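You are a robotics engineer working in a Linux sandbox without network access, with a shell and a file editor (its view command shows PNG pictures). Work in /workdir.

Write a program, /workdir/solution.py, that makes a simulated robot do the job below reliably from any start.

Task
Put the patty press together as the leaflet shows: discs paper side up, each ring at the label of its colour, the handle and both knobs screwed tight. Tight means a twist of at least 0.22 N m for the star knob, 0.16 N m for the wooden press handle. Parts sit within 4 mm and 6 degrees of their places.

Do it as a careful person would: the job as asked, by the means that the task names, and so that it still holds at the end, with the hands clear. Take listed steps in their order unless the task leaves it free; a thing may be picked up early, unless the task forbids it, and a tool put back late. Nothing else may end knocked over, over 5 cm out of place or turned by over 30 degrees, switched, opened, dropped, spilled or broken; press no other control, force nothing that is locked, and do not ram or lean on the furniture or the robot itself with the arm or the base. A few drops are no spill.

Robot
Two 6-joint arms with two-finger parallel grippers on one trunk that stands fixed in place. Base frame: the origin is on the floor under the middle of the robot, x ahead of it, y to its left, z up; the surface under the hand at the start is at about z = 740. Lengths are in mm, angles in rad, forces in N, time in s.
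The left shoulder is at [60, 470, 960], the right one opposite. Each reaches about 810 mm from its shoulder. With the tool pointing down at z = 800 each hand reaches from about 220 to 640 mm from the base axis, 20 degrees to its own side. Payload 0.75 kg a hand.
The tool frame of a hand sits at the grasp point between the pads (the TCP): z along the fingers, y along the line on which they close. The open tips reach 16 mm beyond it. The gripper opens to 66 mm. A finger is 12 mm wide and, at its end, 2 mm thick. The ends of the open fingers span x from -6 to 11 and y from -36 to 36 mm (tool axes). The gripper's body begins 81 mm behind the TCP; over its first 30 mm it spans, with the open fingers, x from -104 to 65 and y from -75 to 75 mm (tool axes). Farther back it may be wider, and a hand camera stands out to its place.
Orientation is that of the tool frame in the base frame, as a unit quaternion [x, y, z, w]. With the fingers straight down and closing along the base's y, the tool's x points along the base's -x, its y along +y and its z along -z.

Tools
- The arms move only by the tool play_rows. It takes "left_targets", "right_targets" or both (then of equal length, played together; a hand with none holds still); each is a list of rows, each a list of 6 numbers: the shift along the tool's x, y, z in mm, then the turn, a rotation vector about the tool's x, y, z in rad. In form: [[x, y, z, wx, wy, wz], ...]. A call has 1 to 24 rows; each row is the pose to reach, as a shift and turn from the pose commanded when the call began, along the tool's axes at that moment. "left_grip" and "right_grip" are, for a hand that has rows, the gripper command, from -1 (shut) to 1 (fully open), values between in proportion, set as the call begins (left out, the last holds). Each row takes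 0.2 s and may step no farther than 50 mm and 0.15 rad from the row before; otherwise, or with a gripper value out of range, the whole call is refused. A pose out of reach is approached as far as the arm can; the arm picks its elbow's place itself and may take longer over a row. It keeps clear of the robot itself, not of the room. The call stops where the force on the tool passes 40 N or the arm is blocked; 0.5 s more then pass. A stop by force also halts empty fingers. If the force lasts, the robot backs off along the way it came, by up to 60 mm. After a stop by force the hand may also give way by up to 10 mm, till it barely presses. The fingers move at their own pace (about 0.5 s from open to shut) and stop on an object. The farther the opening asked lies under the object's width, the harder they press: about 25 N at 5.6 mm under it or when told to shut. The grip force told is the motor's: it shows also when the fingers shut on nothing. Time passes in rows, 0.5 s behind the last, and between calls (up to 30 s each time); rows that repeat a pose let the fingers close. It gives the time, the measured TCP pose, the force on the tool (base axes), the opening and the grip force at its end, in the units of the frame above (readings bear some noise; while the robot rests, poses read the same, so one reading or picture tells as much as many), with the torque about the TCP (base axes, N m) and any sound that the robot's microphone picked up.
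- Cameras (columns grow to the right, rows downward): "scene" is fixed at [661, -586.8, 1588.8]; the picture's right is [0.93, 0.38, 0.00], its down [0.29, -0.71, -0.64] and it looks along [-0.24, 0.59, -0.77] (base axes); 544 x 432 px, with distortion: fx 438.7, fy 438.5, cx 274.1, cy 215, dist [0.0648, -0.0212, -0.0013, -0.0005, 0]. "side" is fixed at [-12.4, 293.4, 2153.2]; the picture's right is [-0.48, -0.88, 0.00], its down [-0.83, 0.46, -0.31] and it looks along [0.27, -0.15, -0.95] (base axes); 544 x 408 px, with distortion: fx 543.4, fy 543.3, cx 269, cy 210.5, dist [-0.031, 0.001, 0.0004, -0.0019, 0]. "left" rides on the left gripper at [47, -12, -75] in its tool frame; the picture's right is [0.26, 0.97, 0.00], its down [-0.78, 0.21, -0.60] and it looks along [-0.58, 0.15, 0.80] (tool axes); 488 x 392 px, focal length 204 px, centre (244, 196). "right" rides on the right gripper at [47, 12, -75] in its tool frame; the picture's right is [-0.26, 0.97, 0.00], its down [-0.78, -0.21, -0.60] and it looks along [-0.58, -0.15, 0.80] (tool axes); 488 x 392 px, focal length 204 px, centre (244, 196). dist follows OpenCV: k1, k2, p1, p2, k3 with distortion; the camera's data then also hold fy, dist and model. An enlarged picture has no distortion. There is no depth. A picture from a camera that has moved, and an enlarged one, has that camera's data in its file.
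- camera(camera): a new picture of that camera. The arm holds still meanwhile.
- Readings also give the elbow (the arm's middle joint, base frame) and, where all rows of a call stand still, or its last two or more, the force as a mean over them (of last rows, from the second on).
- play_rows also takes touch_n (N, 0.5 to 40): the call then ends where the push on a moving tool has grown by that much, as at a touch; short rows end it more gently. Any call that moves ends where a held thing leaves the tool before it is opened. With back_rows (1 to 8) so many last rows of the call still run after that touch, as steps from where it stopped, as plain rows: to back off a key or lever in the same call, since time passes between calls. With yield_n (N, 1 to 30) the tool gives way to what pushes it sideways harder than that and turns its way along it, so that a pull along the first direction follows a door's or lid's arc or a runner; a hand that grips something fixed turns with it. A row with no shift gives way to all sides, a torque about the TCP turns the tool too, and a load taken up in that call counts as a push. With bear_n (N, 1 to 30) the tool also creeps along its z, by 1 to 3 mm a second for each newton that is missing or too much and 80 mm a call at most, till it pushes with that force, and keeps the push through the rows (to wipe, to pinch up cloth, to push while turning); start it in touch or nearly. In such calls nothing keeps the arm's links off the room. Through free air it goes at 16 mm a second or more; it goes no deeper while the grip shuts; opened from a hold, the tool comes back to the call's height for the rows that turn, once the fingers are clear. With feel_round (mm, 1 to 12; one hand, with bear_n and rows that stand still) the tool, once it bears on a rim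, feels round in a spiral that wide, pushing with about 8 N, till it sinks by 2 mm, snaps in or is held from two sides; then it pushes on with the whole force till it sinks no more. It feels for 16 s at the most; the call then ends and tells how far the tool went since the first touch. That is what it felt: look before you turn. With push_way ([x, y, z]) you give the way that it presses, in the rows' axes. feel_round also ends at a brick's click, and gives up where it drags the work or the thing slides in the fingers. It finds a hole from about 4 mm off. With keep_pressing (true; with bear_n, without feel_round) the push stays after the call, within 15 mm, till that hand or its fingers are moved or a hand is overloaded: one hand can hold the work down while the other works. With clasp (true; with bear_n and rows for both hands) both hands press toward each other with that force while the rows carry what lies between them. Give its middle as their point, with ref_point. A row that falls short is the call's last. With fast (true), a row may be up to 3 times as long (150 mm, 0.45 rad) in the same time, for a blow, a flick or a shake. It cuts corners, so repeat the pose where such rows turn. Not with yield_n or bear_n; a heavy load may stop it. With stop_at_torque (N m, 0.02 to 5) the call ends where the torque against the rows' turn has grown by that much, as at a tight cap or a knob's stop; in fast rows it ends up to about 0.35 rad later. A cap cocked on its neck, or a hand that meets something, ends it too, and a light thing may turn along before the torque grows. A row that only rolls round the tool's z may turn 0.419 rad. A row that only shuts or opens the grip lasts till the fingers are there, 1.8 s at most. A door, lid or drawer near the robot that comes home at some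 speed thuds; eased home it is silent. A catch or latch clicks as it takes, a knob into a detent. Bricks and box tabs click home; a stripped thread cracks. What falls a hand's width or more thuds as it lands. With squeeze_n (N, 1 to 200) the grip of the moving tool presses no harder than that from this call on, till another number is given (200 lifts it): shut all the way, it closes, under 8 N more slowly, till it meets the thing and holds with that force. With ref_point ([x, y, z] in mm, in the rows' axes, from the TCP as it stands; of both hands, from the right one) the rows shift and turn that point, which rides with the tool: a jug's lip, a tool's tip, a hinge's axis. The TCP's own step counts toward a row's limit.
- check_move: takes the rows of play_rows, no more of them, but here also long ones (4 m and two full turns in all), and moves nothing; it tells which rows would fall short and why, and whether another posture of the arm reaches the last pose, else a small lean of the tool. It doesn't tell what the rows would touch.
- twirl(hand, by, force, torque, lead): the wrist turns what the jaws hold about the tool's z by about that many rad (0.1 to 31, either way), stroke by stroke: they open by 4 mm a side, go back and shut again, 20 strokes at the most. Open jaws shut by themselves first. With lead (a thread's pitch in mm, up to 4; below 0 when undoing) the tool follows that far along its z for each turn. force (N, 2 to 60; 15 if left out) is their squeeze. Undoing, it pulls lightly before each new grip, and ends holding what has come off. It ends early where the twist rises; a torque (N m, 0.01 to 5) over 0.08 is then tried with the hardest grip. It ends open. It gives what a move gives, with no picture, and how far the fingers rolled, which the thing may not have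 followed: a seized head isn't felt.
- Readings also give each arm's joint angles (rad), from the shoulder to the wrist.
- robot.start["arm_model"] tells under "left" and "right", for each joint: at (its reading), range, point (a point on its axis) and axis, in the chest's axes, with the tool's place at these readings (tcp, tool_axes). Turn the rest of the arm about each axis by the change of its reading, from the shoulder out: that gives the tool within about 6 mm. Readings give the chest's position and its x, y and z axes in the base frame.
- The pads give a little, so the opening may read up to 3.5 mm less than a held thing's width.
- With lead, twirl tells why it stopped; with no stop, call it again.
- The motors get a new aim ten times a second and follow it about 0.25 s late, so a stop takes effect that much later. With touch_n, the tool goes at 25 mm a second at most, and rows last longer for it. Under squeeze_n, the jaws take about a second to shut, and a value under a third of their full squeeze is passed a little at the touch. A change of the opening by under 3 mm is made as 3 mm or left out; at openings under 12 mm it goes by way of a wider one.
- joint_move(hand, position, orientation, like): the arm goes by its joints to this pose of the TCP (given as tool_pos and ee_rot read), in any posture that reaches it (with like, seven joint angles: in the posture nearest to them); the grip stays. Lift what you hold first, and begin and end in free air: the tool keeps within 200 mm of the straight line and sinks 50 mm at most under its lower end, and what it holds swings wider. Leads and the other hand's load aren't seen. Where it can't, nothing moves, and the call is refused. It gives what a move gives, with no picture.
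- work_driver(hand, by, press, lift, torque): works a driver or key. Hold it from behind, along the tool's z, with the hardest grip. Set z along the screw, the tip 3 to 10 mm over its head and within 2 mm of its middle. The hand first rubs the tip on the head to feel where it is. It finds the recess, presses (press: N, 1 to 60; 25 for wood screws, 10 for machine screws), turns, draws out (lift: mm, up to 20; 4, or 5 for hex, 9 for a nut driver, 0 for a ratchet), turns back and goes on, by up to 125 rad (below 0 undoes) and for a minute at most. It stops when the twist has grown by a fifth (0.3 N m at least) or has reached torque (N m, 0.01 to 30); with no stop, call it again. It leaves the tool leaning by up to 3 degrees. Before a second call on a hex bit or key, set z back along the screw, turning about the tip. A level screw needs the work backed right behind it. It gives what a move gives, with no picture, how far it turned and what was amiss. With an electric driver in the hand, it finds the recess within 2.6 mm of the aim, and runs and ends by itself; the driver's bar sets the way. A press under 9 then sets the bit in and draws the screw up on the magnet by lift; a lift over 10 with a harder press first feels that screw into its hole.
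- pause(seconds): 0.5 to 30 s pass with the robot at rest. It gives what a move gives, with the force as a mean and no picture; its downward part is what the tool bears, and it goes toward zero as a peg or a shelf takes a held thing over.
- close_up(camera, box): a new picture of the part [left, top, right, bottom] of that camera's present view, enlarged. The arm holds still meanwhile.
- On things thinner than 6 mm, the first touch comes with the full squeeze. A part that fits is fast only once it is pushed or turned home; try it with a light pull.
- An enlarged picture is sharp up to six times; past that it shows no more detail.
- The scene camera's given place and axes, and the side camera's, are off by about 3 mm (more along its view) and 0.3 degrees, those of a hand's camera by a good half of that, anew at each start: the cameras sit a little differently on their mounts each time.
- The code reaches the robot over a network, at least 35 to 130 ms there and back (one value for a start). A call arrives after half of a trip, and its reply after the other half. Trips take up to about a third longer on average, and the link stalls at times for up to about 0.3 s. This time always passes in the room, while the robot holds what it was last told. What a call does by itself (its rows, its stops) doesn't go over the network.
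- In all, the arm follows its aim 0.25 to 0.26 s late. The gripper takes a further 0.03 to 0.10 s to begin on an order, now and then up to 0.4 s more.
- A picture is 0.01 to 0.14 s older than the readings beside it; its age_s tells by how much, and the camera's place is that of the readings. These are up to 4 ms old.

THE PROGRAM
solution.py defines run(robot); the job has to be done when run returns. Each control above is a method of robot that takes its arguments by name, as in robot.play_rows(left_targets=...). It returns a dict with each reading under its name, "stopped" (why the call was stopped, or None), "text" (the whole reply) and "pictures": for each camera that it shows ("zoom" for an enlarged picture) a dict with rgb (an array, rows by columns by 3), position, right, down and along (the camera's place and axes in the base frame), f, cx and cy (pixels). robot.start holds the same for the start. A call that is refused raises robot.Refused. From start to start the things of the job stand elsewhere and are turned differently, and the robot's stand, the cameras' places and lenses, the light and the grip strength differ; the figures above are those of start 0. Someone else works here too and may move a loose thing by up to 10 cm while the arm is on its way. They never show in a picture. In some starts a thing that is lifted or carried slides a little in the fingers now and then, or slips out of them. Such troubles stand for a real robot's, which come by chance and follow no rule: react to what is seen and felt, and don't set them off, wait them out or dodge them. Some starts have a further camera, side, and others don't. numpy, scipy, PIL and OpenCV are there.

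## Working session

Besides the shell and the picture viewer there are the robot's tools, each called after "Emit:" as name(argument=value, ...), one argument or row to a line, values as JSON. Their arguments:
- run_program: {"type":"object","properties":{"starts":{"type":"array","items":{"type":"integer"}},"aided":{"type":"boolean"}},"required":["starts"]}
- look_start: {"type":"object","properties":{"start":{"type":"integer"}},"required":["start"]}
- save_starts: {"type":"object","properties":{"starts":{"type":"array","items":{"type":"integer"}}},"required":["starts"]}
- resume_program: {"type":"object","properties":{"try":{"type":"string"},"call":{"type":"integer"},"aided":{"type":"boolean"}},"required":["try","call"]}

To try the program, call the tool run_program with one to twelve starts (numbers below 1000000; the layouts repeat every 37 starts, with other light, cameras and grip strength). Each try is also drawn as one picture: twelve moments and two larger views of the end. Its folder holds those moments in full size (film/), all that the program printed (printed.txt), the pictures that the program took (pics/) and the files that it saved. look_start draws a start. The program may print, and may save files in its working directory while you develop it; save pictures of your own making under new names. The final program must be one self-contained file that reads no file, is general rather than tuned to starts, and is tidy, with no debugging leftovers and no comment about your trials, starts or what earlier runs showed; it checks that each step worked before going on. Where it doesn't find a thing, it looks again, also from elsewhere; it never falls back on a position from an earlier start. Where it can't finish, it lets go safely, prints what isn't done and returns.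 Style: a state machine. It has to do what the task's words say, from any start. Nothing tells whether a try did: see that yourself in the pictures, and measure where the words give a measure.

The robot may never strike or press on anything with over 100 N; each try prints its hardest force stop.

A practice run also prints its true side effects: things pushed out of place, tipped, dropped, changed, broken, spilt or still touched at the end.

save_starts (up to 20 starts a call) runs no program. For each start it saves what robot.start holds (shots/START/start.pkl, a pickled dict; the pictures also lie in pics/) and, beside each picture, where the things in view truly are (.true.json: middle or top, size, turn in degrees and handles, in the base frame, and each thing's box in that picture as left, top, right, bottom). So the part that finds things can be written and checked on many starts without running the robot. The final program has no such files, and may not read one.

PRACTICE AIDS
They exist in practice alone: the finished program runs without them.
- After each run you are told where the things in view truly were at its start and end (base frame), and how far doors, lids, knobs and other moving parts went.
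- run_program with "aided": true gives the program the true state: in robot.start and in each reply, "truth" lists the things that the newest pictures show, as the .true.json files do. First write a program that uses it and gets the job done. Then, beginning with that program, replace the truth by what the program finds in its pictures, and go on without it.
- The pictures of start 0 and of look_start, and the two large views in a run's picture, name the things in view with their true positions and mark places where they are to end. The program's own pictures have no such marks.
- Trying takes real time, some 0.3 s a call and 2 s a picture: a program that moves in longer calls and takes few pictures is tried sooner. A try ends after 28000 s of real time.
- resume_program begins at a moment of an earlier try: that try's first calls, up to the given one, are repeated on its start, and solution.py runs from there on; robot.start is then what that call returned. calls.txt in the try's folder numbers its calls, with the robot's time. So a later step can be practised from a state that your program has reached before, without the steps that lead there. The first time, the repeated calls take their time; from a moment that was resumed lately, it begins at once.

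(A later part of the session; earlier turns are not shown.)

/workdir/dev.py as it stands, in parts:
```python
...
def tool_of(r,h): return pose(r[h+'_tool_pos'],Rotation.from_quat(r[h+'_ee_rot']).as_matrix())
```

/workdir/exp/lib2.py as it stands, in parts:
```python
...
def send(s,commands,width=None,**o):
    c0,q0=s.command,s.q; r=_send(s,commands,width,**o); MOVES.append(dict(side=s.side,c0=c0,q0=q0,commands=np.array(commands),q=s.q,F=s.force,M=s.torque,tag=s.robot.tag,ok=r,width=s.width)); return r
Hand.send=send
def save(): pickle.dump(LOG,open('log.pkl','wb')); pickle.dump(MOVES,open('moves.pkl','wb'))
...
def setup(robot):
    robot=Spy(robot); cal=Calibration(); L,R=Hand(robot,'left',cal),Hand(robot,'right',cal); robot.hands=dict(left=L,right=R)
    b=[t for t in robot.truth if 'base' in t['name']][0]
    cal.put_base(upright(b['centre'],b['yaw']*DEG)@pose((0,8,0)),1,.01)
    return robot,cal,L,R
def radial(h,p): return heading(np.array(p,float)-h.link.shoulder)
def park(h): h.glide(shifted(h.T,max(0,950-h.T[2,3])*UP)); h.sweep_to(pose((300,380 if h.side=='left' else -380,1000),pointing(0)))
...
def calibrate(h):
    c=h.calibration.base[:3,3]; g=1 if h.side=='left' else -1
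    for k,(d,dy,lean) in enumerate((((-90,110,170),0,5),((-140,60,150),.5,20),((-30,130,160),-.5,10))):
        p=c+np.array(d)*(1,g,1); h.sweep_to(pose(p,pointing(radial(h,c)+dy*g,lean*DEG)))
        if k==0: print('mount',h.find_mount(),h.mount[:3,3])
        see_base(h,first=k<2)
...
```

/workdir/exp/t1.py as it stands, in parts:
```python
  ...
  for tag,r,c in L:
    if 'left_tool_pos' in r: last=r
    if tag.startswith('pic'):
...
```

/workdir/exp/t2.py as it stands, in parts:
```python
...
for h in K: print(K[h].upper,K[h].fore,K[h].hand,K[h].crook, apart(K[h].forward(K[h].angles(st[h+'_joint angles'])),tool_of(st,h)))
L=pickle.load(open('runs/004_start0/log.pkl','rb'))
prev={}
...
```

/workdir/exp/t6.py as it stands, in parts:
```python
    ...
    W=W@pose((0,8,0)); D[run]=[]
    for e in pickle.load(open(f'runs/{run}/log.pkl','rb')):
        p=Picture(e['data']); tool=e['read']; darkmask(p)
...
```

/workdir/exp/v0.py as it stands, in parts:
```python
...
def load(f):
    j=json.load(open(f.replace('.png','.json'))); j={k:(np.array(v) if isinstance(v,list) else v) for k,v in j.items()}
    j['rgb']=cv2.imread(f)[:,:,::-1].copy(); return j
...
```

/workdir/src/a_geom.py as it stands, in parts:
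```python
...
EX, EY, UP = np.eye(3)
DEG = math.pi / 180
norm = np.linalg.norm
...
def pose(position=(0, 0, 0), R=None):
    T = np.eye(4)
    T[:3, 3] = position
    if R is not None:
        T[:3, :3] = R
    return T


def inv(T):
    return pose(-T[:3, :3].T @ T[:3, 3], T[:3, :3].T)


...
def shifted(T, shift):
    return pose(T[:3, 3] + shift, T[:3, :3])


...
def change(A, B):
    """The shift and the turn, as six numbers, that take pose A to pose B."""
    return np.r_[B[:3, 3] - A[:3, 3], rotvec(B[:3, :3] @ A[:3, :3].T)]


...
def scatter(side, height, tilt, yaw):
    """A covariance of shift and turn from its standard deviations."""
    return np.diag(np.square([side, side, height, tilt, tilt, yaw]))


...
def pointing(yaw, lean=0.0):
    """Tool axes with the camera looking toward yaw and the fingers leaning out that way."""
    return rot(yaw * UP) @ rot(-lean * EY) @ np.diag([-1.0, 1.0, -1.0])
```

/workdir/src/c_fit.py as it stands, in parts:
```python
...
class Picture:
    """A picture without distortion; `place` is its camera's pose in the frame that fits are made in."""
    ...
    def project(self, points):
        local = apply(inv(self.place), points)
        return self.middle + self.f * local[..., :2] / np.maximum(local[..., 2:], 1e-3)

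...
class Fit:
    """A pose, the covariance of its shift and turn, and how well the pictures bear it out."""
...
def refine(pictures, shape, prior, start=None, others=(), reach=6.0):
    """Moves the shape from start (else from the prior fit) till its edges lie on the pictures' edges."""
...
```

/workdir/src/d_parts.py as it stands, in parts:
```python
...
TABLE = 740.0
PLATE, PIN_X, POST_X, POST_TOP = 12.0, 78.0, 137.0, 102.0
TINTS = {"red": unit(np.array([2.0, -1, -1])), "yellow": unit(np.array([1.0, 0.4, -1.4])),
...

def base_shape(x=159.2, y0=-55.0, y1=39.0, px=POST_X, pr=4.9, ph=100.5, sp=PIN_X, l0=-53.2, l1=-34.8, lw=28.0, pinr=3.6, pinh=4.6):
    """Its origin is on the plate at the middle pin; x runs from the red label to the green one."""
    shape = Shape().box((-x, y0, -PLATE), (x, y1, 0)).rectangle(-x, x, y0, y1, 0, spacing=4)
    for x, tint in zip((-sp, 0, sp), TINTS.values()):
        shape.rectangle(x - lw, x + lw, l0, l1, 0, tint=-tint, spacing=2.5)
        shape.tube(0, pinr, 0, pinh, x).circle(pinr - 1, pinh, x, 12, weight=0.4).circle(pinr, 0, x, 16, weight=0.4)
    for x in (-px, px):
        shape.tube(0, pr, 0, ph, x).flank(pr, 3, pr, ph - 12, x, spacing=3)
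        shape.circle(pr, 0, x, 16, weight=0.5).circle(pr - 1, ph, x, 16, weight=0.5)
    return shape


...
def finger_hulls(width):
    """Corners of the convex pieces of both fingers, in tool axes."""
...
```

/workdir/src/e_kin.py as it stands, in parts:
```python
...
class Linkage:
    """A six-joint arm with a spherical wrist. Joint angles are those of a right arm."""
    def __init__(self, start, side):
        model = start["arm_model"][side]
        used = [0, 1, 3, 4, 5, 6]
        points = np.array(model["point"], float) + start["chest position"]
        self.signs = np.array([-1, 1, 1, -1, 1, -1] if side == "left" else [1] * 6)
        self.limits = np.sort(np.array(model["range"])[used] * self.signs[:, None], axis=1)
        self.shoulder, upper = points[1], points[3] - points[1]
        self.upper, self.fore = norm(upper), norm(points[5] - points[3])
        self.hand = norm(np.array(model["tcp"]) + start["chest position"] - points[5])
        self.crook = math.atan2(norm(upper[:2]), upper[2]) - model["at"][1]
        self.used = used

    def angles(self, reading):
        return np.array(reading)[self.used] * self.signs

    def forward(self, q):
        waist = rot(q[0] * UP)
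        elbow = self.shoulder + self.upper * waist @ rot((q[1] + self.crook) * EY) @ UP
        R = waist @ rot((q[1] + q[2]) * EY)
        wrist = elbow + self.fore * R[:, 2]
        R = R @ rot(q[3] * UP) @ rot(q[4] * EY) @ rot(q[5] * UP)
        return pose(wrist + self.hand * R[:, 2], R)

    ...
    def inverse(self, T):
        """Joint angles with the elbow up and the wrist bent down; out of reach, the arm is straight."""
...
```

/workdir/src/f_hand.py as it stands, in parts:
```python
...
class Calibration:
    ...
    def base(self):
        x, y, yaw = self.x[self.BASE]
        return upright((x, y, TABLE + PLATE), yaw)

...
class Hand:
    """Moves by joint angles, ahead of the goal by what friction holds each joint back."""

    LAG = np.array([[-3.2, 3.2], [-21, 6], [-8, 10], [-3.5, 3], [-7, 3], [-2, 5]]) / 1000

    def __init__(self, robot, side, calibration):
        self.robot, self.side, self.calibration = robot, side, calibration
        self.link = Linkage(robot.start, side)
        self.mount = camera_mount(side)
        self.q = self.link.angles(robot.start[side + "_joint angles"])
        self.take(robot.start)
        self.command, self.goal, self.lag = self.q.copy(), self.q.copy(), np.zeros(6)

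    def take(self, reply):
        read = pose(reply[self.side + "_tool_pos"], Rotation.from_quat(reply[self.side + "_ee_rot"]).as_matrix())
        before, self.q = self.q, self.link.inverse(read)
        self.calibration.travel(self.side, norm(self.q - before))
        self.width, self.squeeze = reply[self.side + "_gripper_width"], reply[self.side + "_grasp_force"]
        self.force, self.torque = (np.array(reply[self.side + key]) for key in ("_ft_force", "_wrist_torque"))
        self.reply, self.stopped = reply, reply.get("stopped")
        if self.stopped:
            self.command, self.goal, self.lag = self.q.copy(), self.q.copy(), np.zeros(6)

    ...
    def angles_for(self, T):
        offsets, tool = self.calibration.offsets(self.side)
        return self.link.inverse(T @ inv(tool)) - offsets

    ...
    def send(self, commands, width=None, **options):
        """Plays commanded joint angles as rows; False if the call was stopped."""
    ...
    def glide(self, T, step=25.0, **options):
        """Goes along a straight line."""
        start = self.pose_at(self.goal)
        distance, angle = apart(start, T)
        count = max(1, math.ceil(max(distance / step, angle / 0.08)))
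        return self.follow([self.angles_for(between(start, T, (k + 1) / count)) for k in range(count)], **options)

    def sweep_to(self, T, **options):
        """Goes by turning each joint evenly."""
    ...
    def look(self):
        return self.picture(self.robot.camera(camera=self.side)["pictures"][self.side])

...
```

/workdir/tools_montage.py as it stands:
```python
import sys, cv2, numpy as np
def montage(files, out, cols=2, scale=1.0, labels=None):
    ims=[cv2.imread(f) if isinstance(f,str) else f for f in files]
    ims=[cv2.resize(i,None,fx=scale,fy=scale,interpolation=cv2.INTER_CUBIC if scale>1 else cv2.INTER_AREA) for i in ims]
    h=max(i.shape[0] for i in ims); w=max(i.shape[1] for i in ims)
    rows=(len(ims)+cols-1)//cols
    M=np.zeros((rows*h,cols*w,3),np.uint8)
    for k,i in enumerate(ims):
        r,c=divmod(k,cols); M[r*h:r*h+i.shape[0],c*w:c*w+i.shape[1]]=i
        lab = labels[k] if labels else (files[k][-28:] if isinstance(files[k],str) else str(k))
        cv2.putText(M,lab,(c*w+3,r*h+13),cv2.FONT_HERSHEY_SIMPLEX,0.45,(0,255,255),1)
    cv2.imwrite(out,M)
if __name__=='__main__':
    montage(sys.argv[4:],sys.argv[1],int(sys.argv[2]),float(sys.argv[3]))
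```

View /workdir/runs/008_start0/film.png

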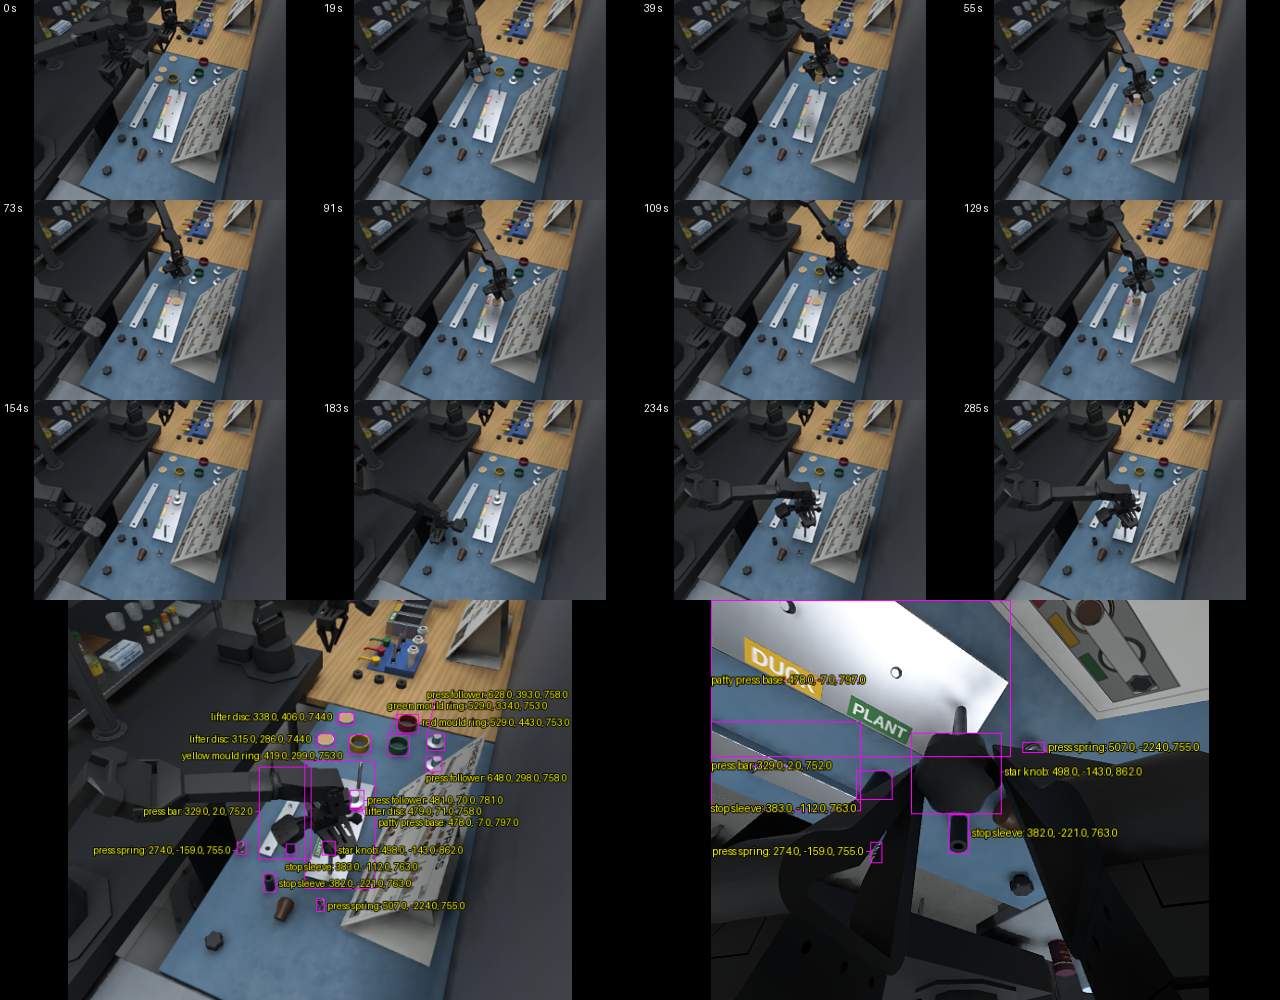

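```bash
cd /workdir && cat > exp/t14.py <<'EOF'
from dev import *
M=pickle.load(open(sys.argv[1]+'/moves.pkl','rb'))
np.set_printoptions(precision=1,formatter={'float':lambda v:'%6.1f'%v})
for m in M[int(sys.argv[2]):int(sys.argv[3])]:
    c=m['commands'][-1]
    print(m['tag'][:10].ljust(10),'%2d'%len(m['commands']),'dc',(c-m['c0'])*1000,'dq',(m['q']-m['q0'])*1000,'lag',(c-m['q'])*1000)
EOF
./py exp/t14.py runs/008_start0 3 40; python3 -c "
import pickle;s=pickle.load(open('/workdir/shots/0/start.pkl','rb'));print(s['arm_model']['right']['range'])"
```

```text
            9 dc [-233.9  -81.0  219.6  310.8 -300.7 -848.4] dq [-234.5  -55.0  212.4  308.9 -307.5 -841.7] lag [  -1.1  -21.1    6.8    0.4   -2.7   -4.2]
           15 dc [ 384.7  157.9 -303.9 -406.1  278.5 1571.3] dq [ 381.9  134.7 -297.4 -403.0  280.2 1558.7] lag [   1.7    2.2    0.4   -2.7   -4.4    8.3]
pick disc   2 dc [   1.5    3.8   -8.4   -0.8    7.4  -10.3] dq [   1.6    4.7   -9.0   -6.4    6.6    3.1] lag [   1.6    1.3    1.0    2.9   -3.6   -5.1]
pick disc   9 dc [-118.7 -403.5  614.0  121.0  -98.9 -697.5] dq [-111.3 -387.2  606.1  120.2  -98.9 -692.2] lag [  -5.8  -15.0    8.8    3.7   -3.5  -10.4]
pick disc   7 dc [  -0.1  297.0  119.4   -0.2 -388.9   -0.3] dq [  -4.5  270.4  125.0    6.3 -393.3  -15.5] lag [  -1.4   11.6    3.2   -2.8    0.9    4.8]
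pick disc   4 dc [  10.8   18.3    5.1   -0.6  -21.1   12.0] dq [   2.9   19.8    0.6   -1.2  -12.4   12.5] lag [   6.5   10.1    7.7   -2.2   -7.9    4.3]
pick disc   2 dc [   0.0    0.0    0.0    7.3   -1.8    0.0] dq [   1.4    1.6    0.0    1.8    1.0    0.1] lag [   5.1    8.5    7.7    3.2  -10.7    4.3]
pick disc   2 dc [   0.0    0.0    0.0   -6.4   -4.4    0.0] dq [  -0.9    0.4    1.4    3.1  -11.7   -3.4] lag [   5.9    8.1    6.3   -6.2   -3.4    7.6]
pick disc   2 dc [   0.0    0.0    0.0   -2.6    8.7    0.0] dq [   0.1    0.8   -1.0   -1.9    8.4   -2.8] lag [   5.8    7.3    7.3   -7.0   -3.1   10.4]
pick disc   2 dc [   0.0    0.0    0.0   -0.8   -3.1    0.0] dq [   0.4   -0.5    1.5   -2.9   -1.8    4.4] lag [   5.4    7.9    5.8   -4.9   -4.4    6.0]
pick disc   2 dc [   0.0    0.0    0.0    0.8   -4.0    0.0] dq [   0.0    0.3    0.0    0.0   -0.3   -0.0] lag [   5.4    7.6    5.8   -4.2   -8.1    6.0]
pick disc   2 dc [   0.0    0.0    0.0    0.8   -4.0    0.0] dq [   1.0    0.0    1.5   -2.2   -8.6    2.7] lag [   4.3    7.6    4.3   -1.1   -3.5    3.3]
pick disc   4 dc [  -0.0   28.9    0.4   -0.0  -20.9    0.0] dq [   1.1   28.7    1.2    1.4  -14.7   -2.1] lag [   3.2    7.8    3.5   -2.6   -9.8    5.4]
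pick disc   3 dc [   0.0    0.0    0.0    0.0    0.0    0.0] dq [   0.9    0.7   -2.2   -3.6   -3.8    8.1] lag [   2.3    7.1    5.6    1.0   -6.0   -2.7]
pick disc   3 dc [   0.0    0.0    0.0    0.0    0.0    0.0] dq [   0.0    0.0    0.0    0.0    0.0    0.0] lag [   2.3    7.1    5.6    1.0   -6.0   -2.7]
pick disc   4 dc [  -0.0 -104.1  -22.3    0.1   91.4   -0.1] dq [  -0.5  -81.6  -13.5    0.5   85.2   -8.5] lag [   2.8  -15.4   -3.1    0.6    0.3    5.7]
place disc  7 dc [   0.4 -270.4 -158.3    1.2  420.9   -0.4] dq [   0.3 -268.9 -163.7   -1.2  427.7    3.8] lag [   2.9  -16.9    2.3    3.0   -6.5    1.6]
place disc 15 dc [  23.4  881.6 -1456.2    2.1  609.0  -11.8] dq [  24.1  857.7 -1446.2    6.2  597.5   -6.9] lag [   2.2    7.0   -7.8   -1.1    5.0   -3.4]
place disc  7 dc [  -0.0   17.0  423.7    0.1 -433.0   -1.1] dq [   2.1   24.2  393.9   -2.1 -412.4   -7.5] lag [   0.1   -0.2   21.9    1.1  -15.6    3.0]
place disc  6 dc [   1.5   33.0  -16.5    0.7  -35.1    0.4] dq [   0.1   38.3  -10.3    1.2  -36.3    0.9] lag [   1.4   -5.5   15.7    0.6  -14.4    2.5]
place disc  2 dc [   0.0    0.0    0.0   -6.4   29.1    0.0] dq [   0.4   -0.1   -0.4   -7.4   19.2    2.4] lag [   1.0   -5.4   16.1    1.6   -4.4    0.1]
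place disc  2 dc [   0.0    0.0    0.0    1.9   -4.9    0.0] dq [  -0.2    2.5   -0.8    0.4    2.8   -0.3] lag [   1.3   -7.9   17.0    3.0  -12.1    0.5]
place disc  2 dc [   0.0    0.0    0.0    2.1   -8.8    0.0] dq [   0.5   -0.0   -2.1    3.0   -5.4   -0.2] lag [   0.7   -7.9   19.1    2.2  -15.5    0.6]
place disc  2 dc [   0.0    0.0    0.0   -6.0   -0.6    0.0] dq [  -0.5   -1.0    2.2   -5.7   -3.4    2.6] lag [   1.2   -6.9   16.9    1.9  -12.7   -2.0]
place disc  2 dc [   0.0    0.0    0.0    4.6    0.8    0.0] dq [   0.1    1.7   -4.4   -0.0    2.7    0.2] lag [   1.1   -8.6   21.3    6.5  -14.6   -2.2]
place disc  2 dc [   0.0    0.0    0.0    4.3   18.3    0.0] dq [   0.2    0.7   -0.8    5.2   14.9   -0.9] lag [   1.0   -9.3   22.1    5.6  -11.2   -1.3]
place disc  2 dc [   0.0    4.6   19.1    0.0  -39.7   -0.0] dq [   0.1   -0.3   19.3    3.4  -32.9    1.3] lag [   0.9   -4.4   21.8    2.2  -18.0   -2.6]
place disc  2 dc [   0.0    4.7    0.9    0.0   -5.6   -0.0] dq [  -1.3    2.3    5.1    0.0   -7.4    0.3] lag [   2.2   -1.9   17.6    2.2  -16.2   -3.0]
place disc  2 dc [   0.0    4.8    0.7    0.0   -5.5   -0.0] dq [   0.1    0.6   -0.8    0.0    0.2    0.1] lag [   2.1    2.3   19.1    2.2  -22.0   -3.1]
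place disc  2 dc [   0.0    4.9    0.5    0.0   -5.4   -0.0] dq [   0.1    2.9   -5.8   -0.0    2.9    0.2] lag [   2.0    4.3   25.4    2.2  -30.3   -3.3]
place disc  2 dc [   0.0    5.0    0.3    0.0   -5.3   -0.0] dq [  -0.1   -1.6    3.2    0.3   -7.9   -0.3] lag [   2.1   11.0   22.6    1.9  -27.8   -3.0]
place disc  2 dc [   0.0    5.1    0.2    0.0   -5.3   -0.0] dq [  -0.0    1.3   -1.6   -0.0    0.3    0.0] lag [   2.1   14.7   24.3    1.9  -33.3   -3.0]
place disc  3 dc [   0.0    0.0    0.0    0.0    0.0    0.0] dq [   5.4    6.6   -5.3    2.0   -0.8   11.2] lag [  -3.3    8.1   29.7   -0.1  -32.5  -14.2]
place disc  7 dc [   6.5  -92.0  -66.3    3.0  127.1   19.8] dq [   1.7  -56.6  -30.3    0.0   91.2    6.6] lag [   1.5  -27.4   -6.3    2.8    3.4   -1.0]
pick ring   5 dc [   1.7   -4.1 -229.5    0.1  264.9    7.7] dq [  -0.6  -10.7 -285.0    3.6  297.0    7.6] lag [   3.8  -20.7   49.2   -0.7  -28.8   -1.0]
pick ring  12 dc [ 138.9 -717.1 1170.3  -13.3 -479.7  -23.5] dq [ 137.5 -720.2 1211.3  -13.6 -503.8  -26.7] lag [   5.2  -17.6    8.2   -0.3   -4.8    2.2]
pick ring   6 dc [  -0.2  240.6  129.9   -0.6 -343.0   -0.1] dq [   1.4  211.0  135.6    1.4 -347.2   -2.5] lag [   3.6   12.0    2.5   -2.4   -0.6    4.6]
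[[-3.05433, 3.05433], [-1.81514, 1.22173], [0.0, 0.0], [0.03491, 3.10669], [-3.05433, 3.05433], [-1.8326, 2.19911], [-3.05433, 3.05433]]
```

```bash
cd /workdir && cat > exp/t15.py <<'EOF'
from dev import *
np.set_printoptions(precision=1,formatter={'float':lambda v:'%6.1f'%v})
st=pickle.load(open('shots/0/start.pkl','rb'))
for run in ('004_start0',):
    L=pickle.load(open(f'runs/{run}/log.pkl','rb'))
    for h in ('left','right'):
        k=Linkage(st,h); last=None; n=0
        for tag,r,c in L:
            if 'left_tool_pos' in r:
                T=tool_of(r,h); q=k.angles(r[h+'_joint angles'])
                if last is None or norm(q-last)>0:
                    F=k.forward(q); n+=1
                    if n<22: print(h,tag[:12].ljust(12),q*1000,change(np.eye(4),inv(F)@T)*[1,1,1,1000,1000,1000])
                last=q
print([l for l in L[0][1]['text'].split('\n') if 'rot' in l],L[0][1]['left_ee_rot'],L[0][1]['left_tool_pos'],L[0][1]['left_joint angles'], st['pictures']['left']['position'],st['pictures']['left']['along'])
EOF
./py exp/t15.py
```

```text
left go           [-857.0  522.0 1349.0   -0.0 1274.0   -3.0] [  -0.2    0.2    0.3   -0.1    1.1   -2.7]
left go           [-857.0  525.0 1344.0   -0.0 1274.0   -2.0] [  -0.0   -0.2    0.2    0.8    0.4   -1.1]
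left go           [-857.0  531.0 1337.0   -0.0 1274.0   -0.0] [  -0.2   -0.1   -0.6   -0.8   -2.2   -1.3]
left go           [-855.0  534.0 1328.0   -0.0 1278.0    3.0] [  -0.4   -0.4   -0.2    0.2   -2.9   -2.3]
left go           [-853.0  538.0 1323.0   -0.0 1279.0    5.0] [  -0.3   -0.3   -0.4    0.2   -2.9   -2.3]
left go           [-850.0  541.0 1318.0   -0.0 1281.0    7.0] [  -0.3   -0.4   -0.2    0.2   -2.9   -1.3]
left go           [-848.0  545.0 1314.0   -0.0 1281.0    9.0] [  -0.1   -0.4   -0.6    0.2   -2.9   -1.3]
left go           [-848.0  545.0 1316.0   -0.0 1281.0    9.0] [  -0.1   -0.6   -0.3   -0.8   -2.2   -1.3]
left go           [-850.0  545.0 1323.0   -0.0 1279.0    7.0] [  -0.2    0.2   -0.5   -0.2   -0.9   -1.3]
left go           [-850.0  545.0 1333.0   -0.0 1274.0    7.0] [  -0.1   -0.4   -0.5   -0.4   -1.5   -1.3]
left go           [-855.0  545.0 1339.0   -0.0 1272.0    2.0] [  -0.1    0.1   -0.4   -0.5   -1.0   -1.3]
left go           [-855.0  543.0 1342.0   -0.0 1271.0    2.0] [  -0.1   -0.0    0.4   -0.5   -1.0   -1.3]
left go           [-855.0  541.0 1349.0   -0.0 1267.0    2.0] [   0.2   -0.1    0.8    0.3   -0.2   -1.3]
left go           [-855.0  538.0 1354.0   -0.0 1265.0    3.0] [   0.3    0.0    0.5    0.3   -0.2   -2.3]
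left go           [-850.0  534.0 1361.0   -0.0 1264.0    7.0] [  -0.4   -0.7    0.3    0.2   -2.2   -1.3]
left go           [-848.0  532.0 1367.0   -0.0 1260.0    9.0] [  -0.5   -0.6    0.2    0.2   -2.2   -1.3]
left go           [-848.0  529.0 1370.0   -0.0 1260.0   10.0] [   0.1   -0.7   -0.2    0.2   -2.2   -2.3]
left go           [-848.0  527.0 1372.0   -0.0 1258.0   10.0] [   0.1   -0.4    0.1    0.2   -0.2   -2.3]
left go           [-848.0  527.0 1370.0   -0.0 1260.0   10.0] [  -0.3   -0.4   -0.3   -0.6   -2.0   -2.3]
left go           [-848.0  527.0 1365.0   -0.0 1260.0    9.0] [  -0.4   -0.5   -0.2   -0.4   -1.5   -1.3]
left go           [-852.0  527.0 1358.0   -0.0 1262.0    5.0] [  -0.2   -0.1    0.0   -0.2   -0.9   -1.3]
right go           [ 888.0  188.0 1307.0    0.0 1662.0  885.0] [   0.2    0.1    0.1    0.1   -1.7   -1.0]
right go           [ 927.0  562.0 1325.0   -2.0  918.0    3.0] [   0.2   -0.2   -0.1   -0.2   -2.4    1.3]
right go           [ 878.0  712.0 1087.0    3.0 1340.0   -3.0] [   0.3    0.5    0.1   -0.7    0.9    0.4]
right go           [ 937.0  351.0 1667.0    0.0  970.0   -2.0] [   0.3    0.2    0.4   -1.2    0.5    0.1]
right go           [ 677.0  433.0 1510.0    5.0 1201.0   -2.0] [  -0.0    0.2    0.1   -0.4    0.0    2.7]
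right go           [ 901.0  654.0 1389.0    3.0  586.0   -7.0] [   1.0   -0.1    0.7   -0.6   -0.1    1.0]
right go           [ 988.0  524.0 1234.0   -3.0 1241.0    2.0] [  -0.1    0.2   -0.3   -0.1   -1.5    1.2]
['left_ee_rot: [0.413, 0.911, 0.001, -0.002]', 'right_ee_rot: [-0.002, 1.0, -0.006, -0.004]'] [0.413, 0.911, 0.001, -0.002] [379.3, 101.9, 901.8] [0.857, 0.522, 0.0, 1.349, 0.0, 1.274, 0.003] [ 330.0  168.0 1078.2] [   0.6    0.2   -0.8]
```

```bash
cd /workdir && python3 - <<'EOF'
s=open('/workdir/src/f_hand.py').read()
s=s.replace('''        before, self.q = self.q, self.link.inverse(read)
''','''        before, q = self.q, self.link.angles(reply[self.side + "_joint angles"])
        slopes = self.link.slopes(q) / self.NOISE[:, None]
        miss = change(self.link.forward(q), read) / self.NOISE
        self.q = q + np.linalg.solve(slopes.T @ slopes + np.eye(6) / self.ENCODER ** 2, slopes.T @ miss)
''').replace('''[-2, 5]]) / 1000
''','''[-2, 5]]) / 1000
    NOISE, ENCODER = np.array([0.15, 0.15, 0.15, 0.002, 0.002, 0.002]), 0.0005
''')
open('/workdir/src/f_hand.py','w').write(s)
s=open('/workdir/src/d_parts.py').read()
s=s.replace('12.0, 78.0, 137.0, 102.0','14.0, 78.0, 137.0, 100.0').replace('ph=100.5','ph=100.0')
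open('/workdir/src/d_parts.py','w').write(s)
s=open('/workdir/exp/lib2.py').read()
s=s.replace("q=s.q,F=","q=s.q,raw=s.link.angles(s.reply[s.side+'_joint angles']),pos=s.reply[s.side+'_tool_pos'],F=")
open('/workdir/exp/lib2.py','w').write(s)
EOF
cat > exp/e6.py <<'EOF'
def run(robot):
    robot,cal,L,R=setup(robot)
    try:
        park(R); calibrate(L)
        c=cal.base[:3,3]
        for p,lean in (((c[0]-30,c[1]+80,880),15),):
            T=pose(p,pointing(radial(L,p),lean*DEG)); L.sweep_to(shifted(T,40*UP)); L.glide(T,step=10)
            for j,amp,n in ((0,2,6),(1,5,8),(2,4,8),(3,2.5,6),(4,2.5,8),(5,3,5)):
                robot.tag='loop%d'%j; e=np.eye(6)[j]*amp/1000
                for sg in [-1]*n+[1]*(n+2)+[-1]*2:
                    L.send([L.command+sg*e]*2)
                    if j in (0,4): L.look()
            robot.tag='dither'
            band=(Hand.LAG[:,1]-Hand.LAG[:,0])/2; mid=Hand.LAG.mean(1); q=L.angles_for(T)
            for k in range(6):
                L.sweep_to(shifted(T,np.random.default_rng(k).normal(0,10,3)))
                L.send([q+mid+band*a*(-1)**i for i,a in enumerate(np.linspace(1.8,.4,11)) for _ in (0,1)]+[q+mid]*2); L.goal=q; L.lag=mid
                print('dither',(L.q-q)*1000,(L.T-T)[:3,3])
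    finally: save()
EOF
./mkexp exp/e6.py
```

```text
(no output)
```

Emit:
run_program(
  starts=[0],
  aided=true,
)

```text
start 0: the program ran to its end; ended at 173 s after 165 calls; force stops 0; side effects: none; picture: runs/009_start0/film.png
truly, at the start (base frame, mm): patty press base middle [478.0, -7.0, 797.0], turned -85.0 degrees; lifter disc middle [325.0, 203.0, 744.0], turned -91.0 degrees; red mould ring middle [529.0, 443.0, 753.0], turned 151.0 degrees; press follower middle [515.0, 260.0, 758.0], turned 180.0 degrees; lifter disc middle [315.0, 286.0, 744.0], turned 29.0 degrees; yellow mould ring middle [403.0, 228.0, 753.0], turned 83.0 degrees; press follower middle [648.0, 298.0, 758.0], turned -125.0 degrees; lifter disc middle [338.0, 406.0, 744.0], turned 63.0 degrees; green mould ring middle [529.0, 334.0, 753.0], turned -94.0 degrees; press follower middle [628.0, 393.0, 758.0], turned 13.0 degrees; press bar middle [329.0, 2.0, 752.0], turned -89.0 degrees; stop sleeve middle [382.0, -221.0, 763.0], turned -53.0 degrees; press spring middle [507.0, -224.0, 755.0], turned 157.0 degrees; stop sleeve middle [383.0, -112.0, 763.0], turned 24.0 degrees; press spring middle [274.0, -159.0, 755.0], turned 51.0 degrees; star knob middle [317.0, -226.0, 752.0], turned -45.0 degrees
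truly, at the end (base frame, mm): patty press base middle [478.0, -7.0, 797.0], turned -85.0 degrees; lifter disc middle [325.0, 203.0, 744.0], turned -91.0 degrees; red mould ring middle [529.0, 443.0, 753.0], turned 151.0 degrees; press follower middle [515.0, 260.0, 758.0], turned 180.0 degrees; lifter disc middle [315.0, 286.0, 744.0], turned 29.0 degrees; yellow mould ring middle [403.0, 228.0, 753.0], turned 83.0 degrees; press follower middle [648.0, 298.0, 758.0], turned -125.0 degrees; lifter disc middle [338.0, 406.0, 744.0], turned 63.0 degrees; green mould ring middle [529.0, 334.0, 753.0], turned -94.0 degrees; press follower middle [628.0, 393.0, 758.0], turned 13.0 degrees; press bar middle [329.0, 2.0, 752.0], turned -89.0 degrees; stop sleeve middle [382.0, -221.0, 763.0], turned -53.0 degrees; press spring middle [507.0, -224.0, 755.0], turned 157.0 degrees; stop sleeve middle [383.0, -112.0, 763.0], turned 24.0 degrees; press spring middle [274.0, -159.0, 755.0], turned 51.0 degrees; star knob middle [317.0, -226.0, 752.0], turned -45.0 degrees
mount True [ 49.36 -12.72 -77.9 ]
   base sup 0.98 n 445 innov [-3.24  1.62 -3.85  1.26 -0.56 -2.77]
   base sup 0.92 n 274 innov [-0.41  0.69 -0.25  0.25 -0.24 -0.09]
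   base sup 0.98 n 532 innov [ 0.64 -0.52  1.41 -0.1   0.12  0.06]
dither [ 0.73  4.11 -0.68  2.24  3.8   2.09] [-0.06  1.17 -2.27]
dither [ -1.02   7.81 -12.15   2.01   8.95   0.12] [ 0.64 -0.98 -0.75]
dither [ 0.13  2.16 -7.76  0.1  10.77 -1.9 ] [0.06 0.08 0.86]
dither [-0.56  1.18 -4.98  2.15  5.95  3.12] [ 0.18 -0.1   0.73]
dither [-1.38  0.88  1.65  1.94 -0.22  2.13] [-0.67  0.04 -1.01]
dither [ 0.33  2.53 -3.89  0.18  4.31  2.13] [ 0.22  0.09 -0.3 ]
```

```bash
cd /workdir && cat > exp/t16.py <<'EOF'
from dev import *
M=pickle.load(open('runs/009_start0/moves.pkl','rb'))
np.set_printoptions(precision=1,formatter={'float':lambda v:'%5.1f'%v},linewidth=220)
for j in range(6):
    ms=[m for m in M if m['tag']=='loop%d'%j]; q0=ms[0]['q0']
    print('joint',j); print(' cmd',np.array([m['commands'][-1][j]-q0[j] for m in ms])*1000); print(' q  ',np.array([m['q'][j]-q0[j] for m in ms])*1000); print(' raw',np.array([m['raw'][j]-q0[j] for m in ms])*1000)
    print(' others moved (max)',np.max([np.abs(m['q']-q0) for m in ms],0)*1000)
L=pickle.load(open('runs/009_start0/log.pkl','rb'))
st=pickle.load(open('shots/0/start.pkl','rb')); k=Linkage(st,'left'); S=base_shape()
class H: pass
for j in (0,4):
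    es=[e for e in L if e['tag']=='loop%d'%j]; out=[]
    for e in es:
        p=Picture(e['data'],es[0]['T']@e['mount'])
        for hull in finger_hulls(e['width']): cv2.fillConvexPoly(p.covered,cv2.convexHull(np.clip(Picture(e['data'],e['mount']).project(hull),-8000,8000).astype(np.int32)),1)
        f=refine([p],S,Fit(e['base'],scatter(5,5,.02,.02))); true=e['base']@inv(f.T)@es[0]['T']
        out.append(np.r_[change(es[0]['T'],true)[:3],change(es[0]['T'],e['T'])[:3]])
    out=np.array(out); out-=out[0]; print('cam  y',out[:,1]);print('read y',out[:,4]); print('cam  x',out[:,0]);print('read x',out[:,3])
EOF
./py exp/t16.py
```

```text
joint 0
 cmd [ -3.9  -5.9  -7.9  -9.9 -11.9 -13.9 -11.9  -9.9  -7.9  -5.9  -3.9  -1.9   0.1   2.1   0.1  -1.9]
 q   [ -0.9  -0.9  -4.6  -6.6  -6.9 -11.5 -11.6 -11.6 -11.5  -9.5  -6.7  -6.7  -4.5  -0.7  -0.7  -0.7]
 raw [ -1.1  -1.1  -5.1  -6.1  -6.1 -12.1 -12.1 -12.1 -12.1 -10.1  -6.1  -6.1  -5.1  -1.1  -1.1  -1.1]
 others moved (max) [ 11.6   5.0  12.4   3.0   6.3   6.9]
joint 1
 cmd [ -7.0 -12.0 -17.0 -22.0 -27.0 -32.0 -37.0 -42.0 -37.0 -32.0 -27.0 -22.0 -17.0 -12.0  -7.0  -2.0   3.0   8.0   3.0  -2.0]
 q   [ -0.1  -0.1  -0.2  -1.3  -1.7  -5.0  -9.0 -19.4 -20.5 -20.8 -21.0 -20.7 -18.6 -17.5  -8.7  -8.5  -1.5   5.3   5.2   5.5]
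 raw [ -0.1  -0.1  -0.1  -2.1  -2.1  -5.1  -9.1 -19.1 -21.1 -21.1 -21.1 -21.1 -19.1 -17.1  -9.1  -9.1  -2.1   4.9   4.9   4.9]
 others moved (max) [  0.7  21.0   2.0   3.8   9.0   7.0]
joint 2
 cmd [  3.4  -0.6  -4.6  -8.6 -12.6 -16.6 -20.6 -24.6 -20.6 -16.6 -12.6  -8.6  -4.6  -0.6   3.4   7.4  11.4  15.4  11.4   7.4]
 q   [ -6.1  -6.4 -16.2 -16.4 -16.6 -20.5 -27.0 -34.9 -35.1 -27.6 -27.4 -16.7 -16.5  -7.9  -6.8   2.4   2.3   4.2   4.4   4.2]
 raw [ -6.6  -6.6 -16.6 -16.6 -16.6 -20.6 -27.6 -35.6 -35.6 -27.6 -27.6 -16.6 -16.6  -7.6  -6.6   2.4   2.4   4.4   4.4   4.4]
 others moved (max) [  0.4   0.5  35.1   3.1   8.5   2.0]
joint 3
 cmd [ -2.9  -5.4  -7.9 -10.4 -12.9 -15.4 -12.9 -10.4  -7.9  -5.4  -2.9  -0.4   2.1   4.6   2.1  -0.4]
 q   [  0.0   0.0   0.0  -8.1  -8.0  -8.1  -8.1  -8.1  -8.2  -8.1  -8.1  -0.1   0.0   0.0   0.0   0.0]
 raw [  0.1   0.1   0.1  -7.9  -7.9  -7.9  -7.9  -7.9  -7.9  -7.9  -7.9   0.1   0.1   0.1   0.1   0.1]
 others moved (max) [  0.3   0.6   3.8   8.2   5.1   3.1]
joint 4
 cmd [-11.3 -13.8 -16.3 -18.8 -21.3 -23.8 -26.3 -28.8 -26.3 -23.8 -21.3 -18.8 -16.3 -13.8 -11.3  -8.8  -6.3  -3.8  -6.3  -8.8]
 q   [ -0.0   3.9   3.7  -9.9  -9.9 -17.0 -17.4 -17.4 -17.4 -17.4 -17.3 -16.9 -17.2 -16.0 -16.1 -13.9  -7.1  -7.0  -7.4  -7.0]
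 raw [  0.1   4.1   4.1  -9.9  -9.9 -16.9 -16.9 -16.9 -16.9 -16.9 -16.9 -16.9 -16.9 -15.9 -15.9 -13.9  -6.9  -6.9  -6.9  -6.9]
 others moved (max) [  1.1   1.1   5.4   4.2  17.4   2.1]
joint 5
 cmd [  1.7  -1.3  -4.3  -7.3 -10.3  -7.3  -4.3  -1.3   1.7   4.7   7.7  10.7   7.7   4.7]
 q   [  0.0   0.0   0.0  -8.9  -8.9  -8.9  -8.9  -8.9   2.1   2.2   2.2  12.0  12.1   8.9]
 raw [  0.1   0.1   0.1  -8.9  -8.9  -8.9  -8.9  -8.9   2.1   2.1   2.1  12.1  12.1   9.1]
 others moved (max) [  0.4   0.9   1.1   5.6   0.5  12.1]
cam  y [  0.0   0.1  -1.1  -2.0  -2.0  -0.5  -0.6  -0.2  -0.8  -0.6  -0.7  -0.6   0.5   1.8   1.8   1.8]
read y [  0.0   0.2  -1.0  -1.7  -1.8  -2.7  -2.6  -2.6  -2.5  -1.7  -0.7  -0.7   0.6   1.9   1.9   1.9]
cam  x [  0.0  -0.1  -1.8  -2.9  -3.1   0.1  -2.2  -0.5  -3.5  -1.7  -3.7  -3.4  -2.8  -1.2  -1.1  -1.3]
read x [  0.0  -0.2  -2.0  -2.8  -3.0  -5.7  -5.8  -5.8  -5.8  -5.1  -3.7  -3.8  -3.1  -1.4  -1.4  -1.4]
cam  y [  0.0  -0.6  -0.7  -2.8  -2.8   0.8   2.1   1.5  -0.3  -1.0  -1.3  -1.4  -2.0  -1.8  -1.7  -0.9   0.2   0.2   0.2   0.2]
read y [  0.0  -0.6  -0.7  -2.8  -2.8  -3.0  -2.9  -2.9  -2.9  -2.9  -2.8  -2.7  -2.2  -1.9  -1.8  -1.0   0.1  -0.0   0.1  -0.1]
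cam  x [  0.0   0.5   0.6   1.9   1.9   2.7   3.7   3.4   5.9   5.9   5.8   4.9   2.7   2.4   2.0   1.2   0.5   0.6   0.4   0.4]
read x [  0.0   0.4   0.5   1.8   1.8   3.4   3.2   3.3   3.3   3.2   3.2   3.0   2.6   2.3   1.9   1.0   0.3   0.1  -0.0   0.1]
```

```bash
cd /workdir && cat > exp/e6.py <<'EOF'
def run(robot):
    robot,cal,L,R=setup(robot)
    try:
        park(R)
        c=cal.base[:3,3]; W=np.eye(6)[5]*.05
        for p,lean in (((c[0]-30,c[1]+80,880),15),):
            T=pose(p,pointing(radial(L,p),lean*DEG)); L.sweep_to(shifted(T,40*UP)); L.glide(T,step=10); L.send([L.command+W,L.command,L.command])
            for j,amp,n in ((0,1.5,8),(1,4,10),(2,3,8),(3,2,6),(4,2,8),(5,2,5)):
                robot.tag='loop%d'%j; e=np.eye(6)[j]*amp/1000
                for sg in [-1]*n+[1]*(n+2)+[-1]*2:
                    q=L.command+sg*e; L.send([q+W,q,q])
    finally: save()
EOF
./mkexp exp/e6.py; sed -i 's#runs/009_start0/moves#runs/010_start0/moves#; /^L=pickle/,$d' exp/t16.py
```

```text
(no output)
```

Emit:
run_program(
  starts=[0],
  aided=true,
)

```text
start 0: the program ran to its end; ended at 151 s after 119 calls; force stops 0; side effects: none; picture: runs/010_start0/film.png
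truly, at the start (base frame, mm): patty press base middle [478.0, -7.0, 797.0], turned -85.0 degrees; lifter disc middle [325.0, 203.0, 744.0], turned -91.0 degrees; red mould ring middle [529.0, 443.0, 753.0], turned 151.0 degrees; press follower middle [515.0, 260.0, 758.0], turned 180.0 degrees; lifter disc middle [315.0, 286.0, 744.0], turned 29.0 degrees; yellow mould ring middle [403.0, 228.0, 753.0], turned 83.0 degrees; press follower middle [648.0, 298.0, 758.0], turned -125.0 degrees; lifter disc middle [338.0, 406.0, 744.0], turned 63.0 degrees; green mould ring middle [529.0, 334.0, 753.0], turned -94.0 degrees; press follower middle [628.0, 393.0, 758.0], turned 13.0 degrees; press bar middle [329.0, 2.0, 752.0], turned -89.0 degrees; stop sleeve middle [382.0, -221.0, 763.0], turned -53.0 degrees; press spring middle [507.0, -224.0, 755.0], turned 157.0 degrees; stop sleeve middle [383.0, -112.0, 763.0], turned 24.0 degrees; press spring middle [274.0, -159.0, 755.0], turned 51.0 degrees; star knob middle [317.0, -226.0, 752.0], turned -45.0 degrees
truly, at the end (base frame, mm): patty press base middle [478.0, -7.0, 797.0], turned -85.0 degrees; lifter disc middle [325.0, 203.0, 744.0], turned -91.0 degrees; red mould ring middle [529.0, 443.0, 753.0], turned 151.0 degrees; press follower middle [515.0, 260.0, 758.0], turned 180.0 degrees; lifter disc middle [315.0, 286.0, 744.0], turned 29.0 degrees; yellow mould ring middle [403.0, 228.0, 753.0], turned 83.0 degrees; press follower middle [648.0, 298.0, 758.0], turned -125.0 degrees; lifter disc middle [338.0, 406.0, 744.0], turned 63.0 degrees; green mould ring middle [529.0, 334.0, 753.0], turned -94.0 degrees; press follower middle [628.0, 393.0, 758.0], turned 13.0 degrees; press bar middle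 [329.0, 2.0, 752.0], turned -89.0 degrees; stop sleeve middle [382.0, -221.0, 763.0], turned -53.0 degrees; press spring middle [507.0, -224.0, 755.0], turned 157.0 degrees; stop sleeve middle [383.0, -112.0, 763.0], turned 24.0 degrees; press spring middle [274.0, -159.0, 755.0], turned 51.0 degrees; star knob middle [317.0, -226.0, 752.0], turned -45.0 degrees
```

```bash
cd /workdir && ./py exp/t16.py
```

```text
joint 0
 cmd [ -2.8  -4.3  -5.8  -7.3  -8.8 -10.3 -11.8 -13.3 -11.8 -10.3  -8.8  -7.3  -5.8  -4.3  -2.8  -1.3   0.2   1.7   0.2  -1.3]
 q   [  0.4  -1.8  -2.8  -4.2  -6.2  -6.4  -9.6  -9.8  -9.9  -9.8 -10.0  -9.9  -8.3  -5.0  -4.0  -2.6  -2.5  -1.6  -1.7  -1.9]
 raw [  0.9  -1.1  -3.1  -4.1  -6.1  -6.1 -10.1 -10.1 -10.1 -10.1 -10.1 -10.1  -8.1  -4.1  -4.1  -3.1  -3.1  -1.1  -1.1  -1.1]
 others moved (max) [ 10.0   4.2   9.6   3.2   6.8   9.1]
joint 1
 cmd [ -6.2 -10.2 -14.2 -18.2 -22.2 -26.2 -30.2 -34.2 -38.2 -42.2 -38.2 -34.2 -30.2 -26.2 -22.2 -18.2 -14.2 -10.2  -6.2  -2.2   1.8   5.8   1.8  -2.2]
 q   [  0.4   0.3   0.1  -0.3  -0.4  -2.0  -6.1  -9.3 -13.0 -17.5 -18.8 -19.0 -19.5 -19.9 -19.9 -19.1 -16.8 -13.4  -9.1  -6.1  -0.5   4.2   4.2   4.6]
 raw [  0.4   0.4  -0.6  -0.6  -0.6  -2.6  -6.6  -9.6 -13.6 -18.6 -18.6 -18.6 -20.6 -20.6 -20.6 -18.6 -16.6 -13.6  -9.6  -6.6  -0.6   4.4   4.4   4.4]
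 others moved (max) [  0.8  19.9   2.4   5.1   6.8   8.8]
joint 2
 cmd [  4.1   1.1  -1.9  -4.9  -7.9 -10.9 -13.9 -16.9 -13.9 -10.9  -7.9  -4.9  -1.9   1.1   4.1   7.1  10.1  13.1  10.1   7.1]
 q   [ -2.3  -3.5  -3.7  -5.3 -10.3 -10.8 -11.2 -17.8 -17.6 -17.7 -17.9 -16.0 -14.5  -6.7  -4.3  -3.7   0.9   6.9   6.2   5.2]
 raw [ -1.7  -3.7  -3.7  -5.7 -10.7 -10.7 -10.7 -17.7 -17.7 -17.7 -17.7 -15.7 -13.7  -6.7  -3.7  -3.7   1.3   7.3   7.3   5.3]
 others moved (max) [  0.5   0.5  17.9   5.0   6.9   9.0]
joint 3
 cmd [ -3.7  -5.7  -7.7  -9.7 -11.7 -13.7 -11.7  -9.7  -7.7  -5.7  -3.7  -1.7   0.3   2.3   0.3  -1.7]
 q   [  0.2  -5.0  -8.6  -8.7 -10.6 -11.9 -10.8 -10.9  -8.9  -3.7  -1.8  -1.8  -1.8   1.2   0.3  -1.8]
 raw [  0.3  -4.7  -8.7  -8.7 -10.7 -11.7 -10.7 -10.7  -8.7  -3.7  -1.7  -1.7  -1.7   1.3   0.3  -1.7]
 others moved (max) [  0.7   0.3   5.3  11.9   4.9   5.1]
joint 4
 cmd [ -2.5  -4.5  -6.5  -8.5 -10.5 -12.5 -14.5 -16.5 -14.5 -12.5 -10.5  -8.5  -6.5  -4.5  -2.5  -0.5   1.5   3.5   1.5  -0.5]
 q   [  1.9  -0.2  -0.2  -2.0  -3.5  -4.9  -8.9  -8.8  -8.9  -4.8  -6.7  -1.7   0.2   1.8   4.0   3.8  -0.3   4.1   6.9   1.8]
 raw [  2.0  -0.0  -0.0  -2.0  -3.0  -5.0  -9.0  -9.0  -9.0  -5.0  -7.0  -2.0  -0.0   2.0   4.0   4.0  -0.0   4.0   7.0   2.0]
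 others moved (max) [  0.5   1.2   4.4   5.0   8.9  13.9]
joint 5
 cmd [ -7.0  -9.0 -11.0 -13.0 -15.0 -13.0 -11.0  -9.0  -7.0  -5.0  -3.0  -1.0  -3.0  -5.0]
 q   [ -7.0  -7.2  -8.0 -12.1  -8.1 -13.0 -12.0  -8.1   2.0  -1.1   2.0   6.0   0.1  -7.0]
 raw [ -7.0  -7.0  -8.0 -12.0  -8.0 -13.0 -12.0  -8.0   2.0  -1.0   2.0   6.0   0.0  -7.0]
 others moved (max) [  0.3   0.4   4.1   6.0   8.8  13.0]
```

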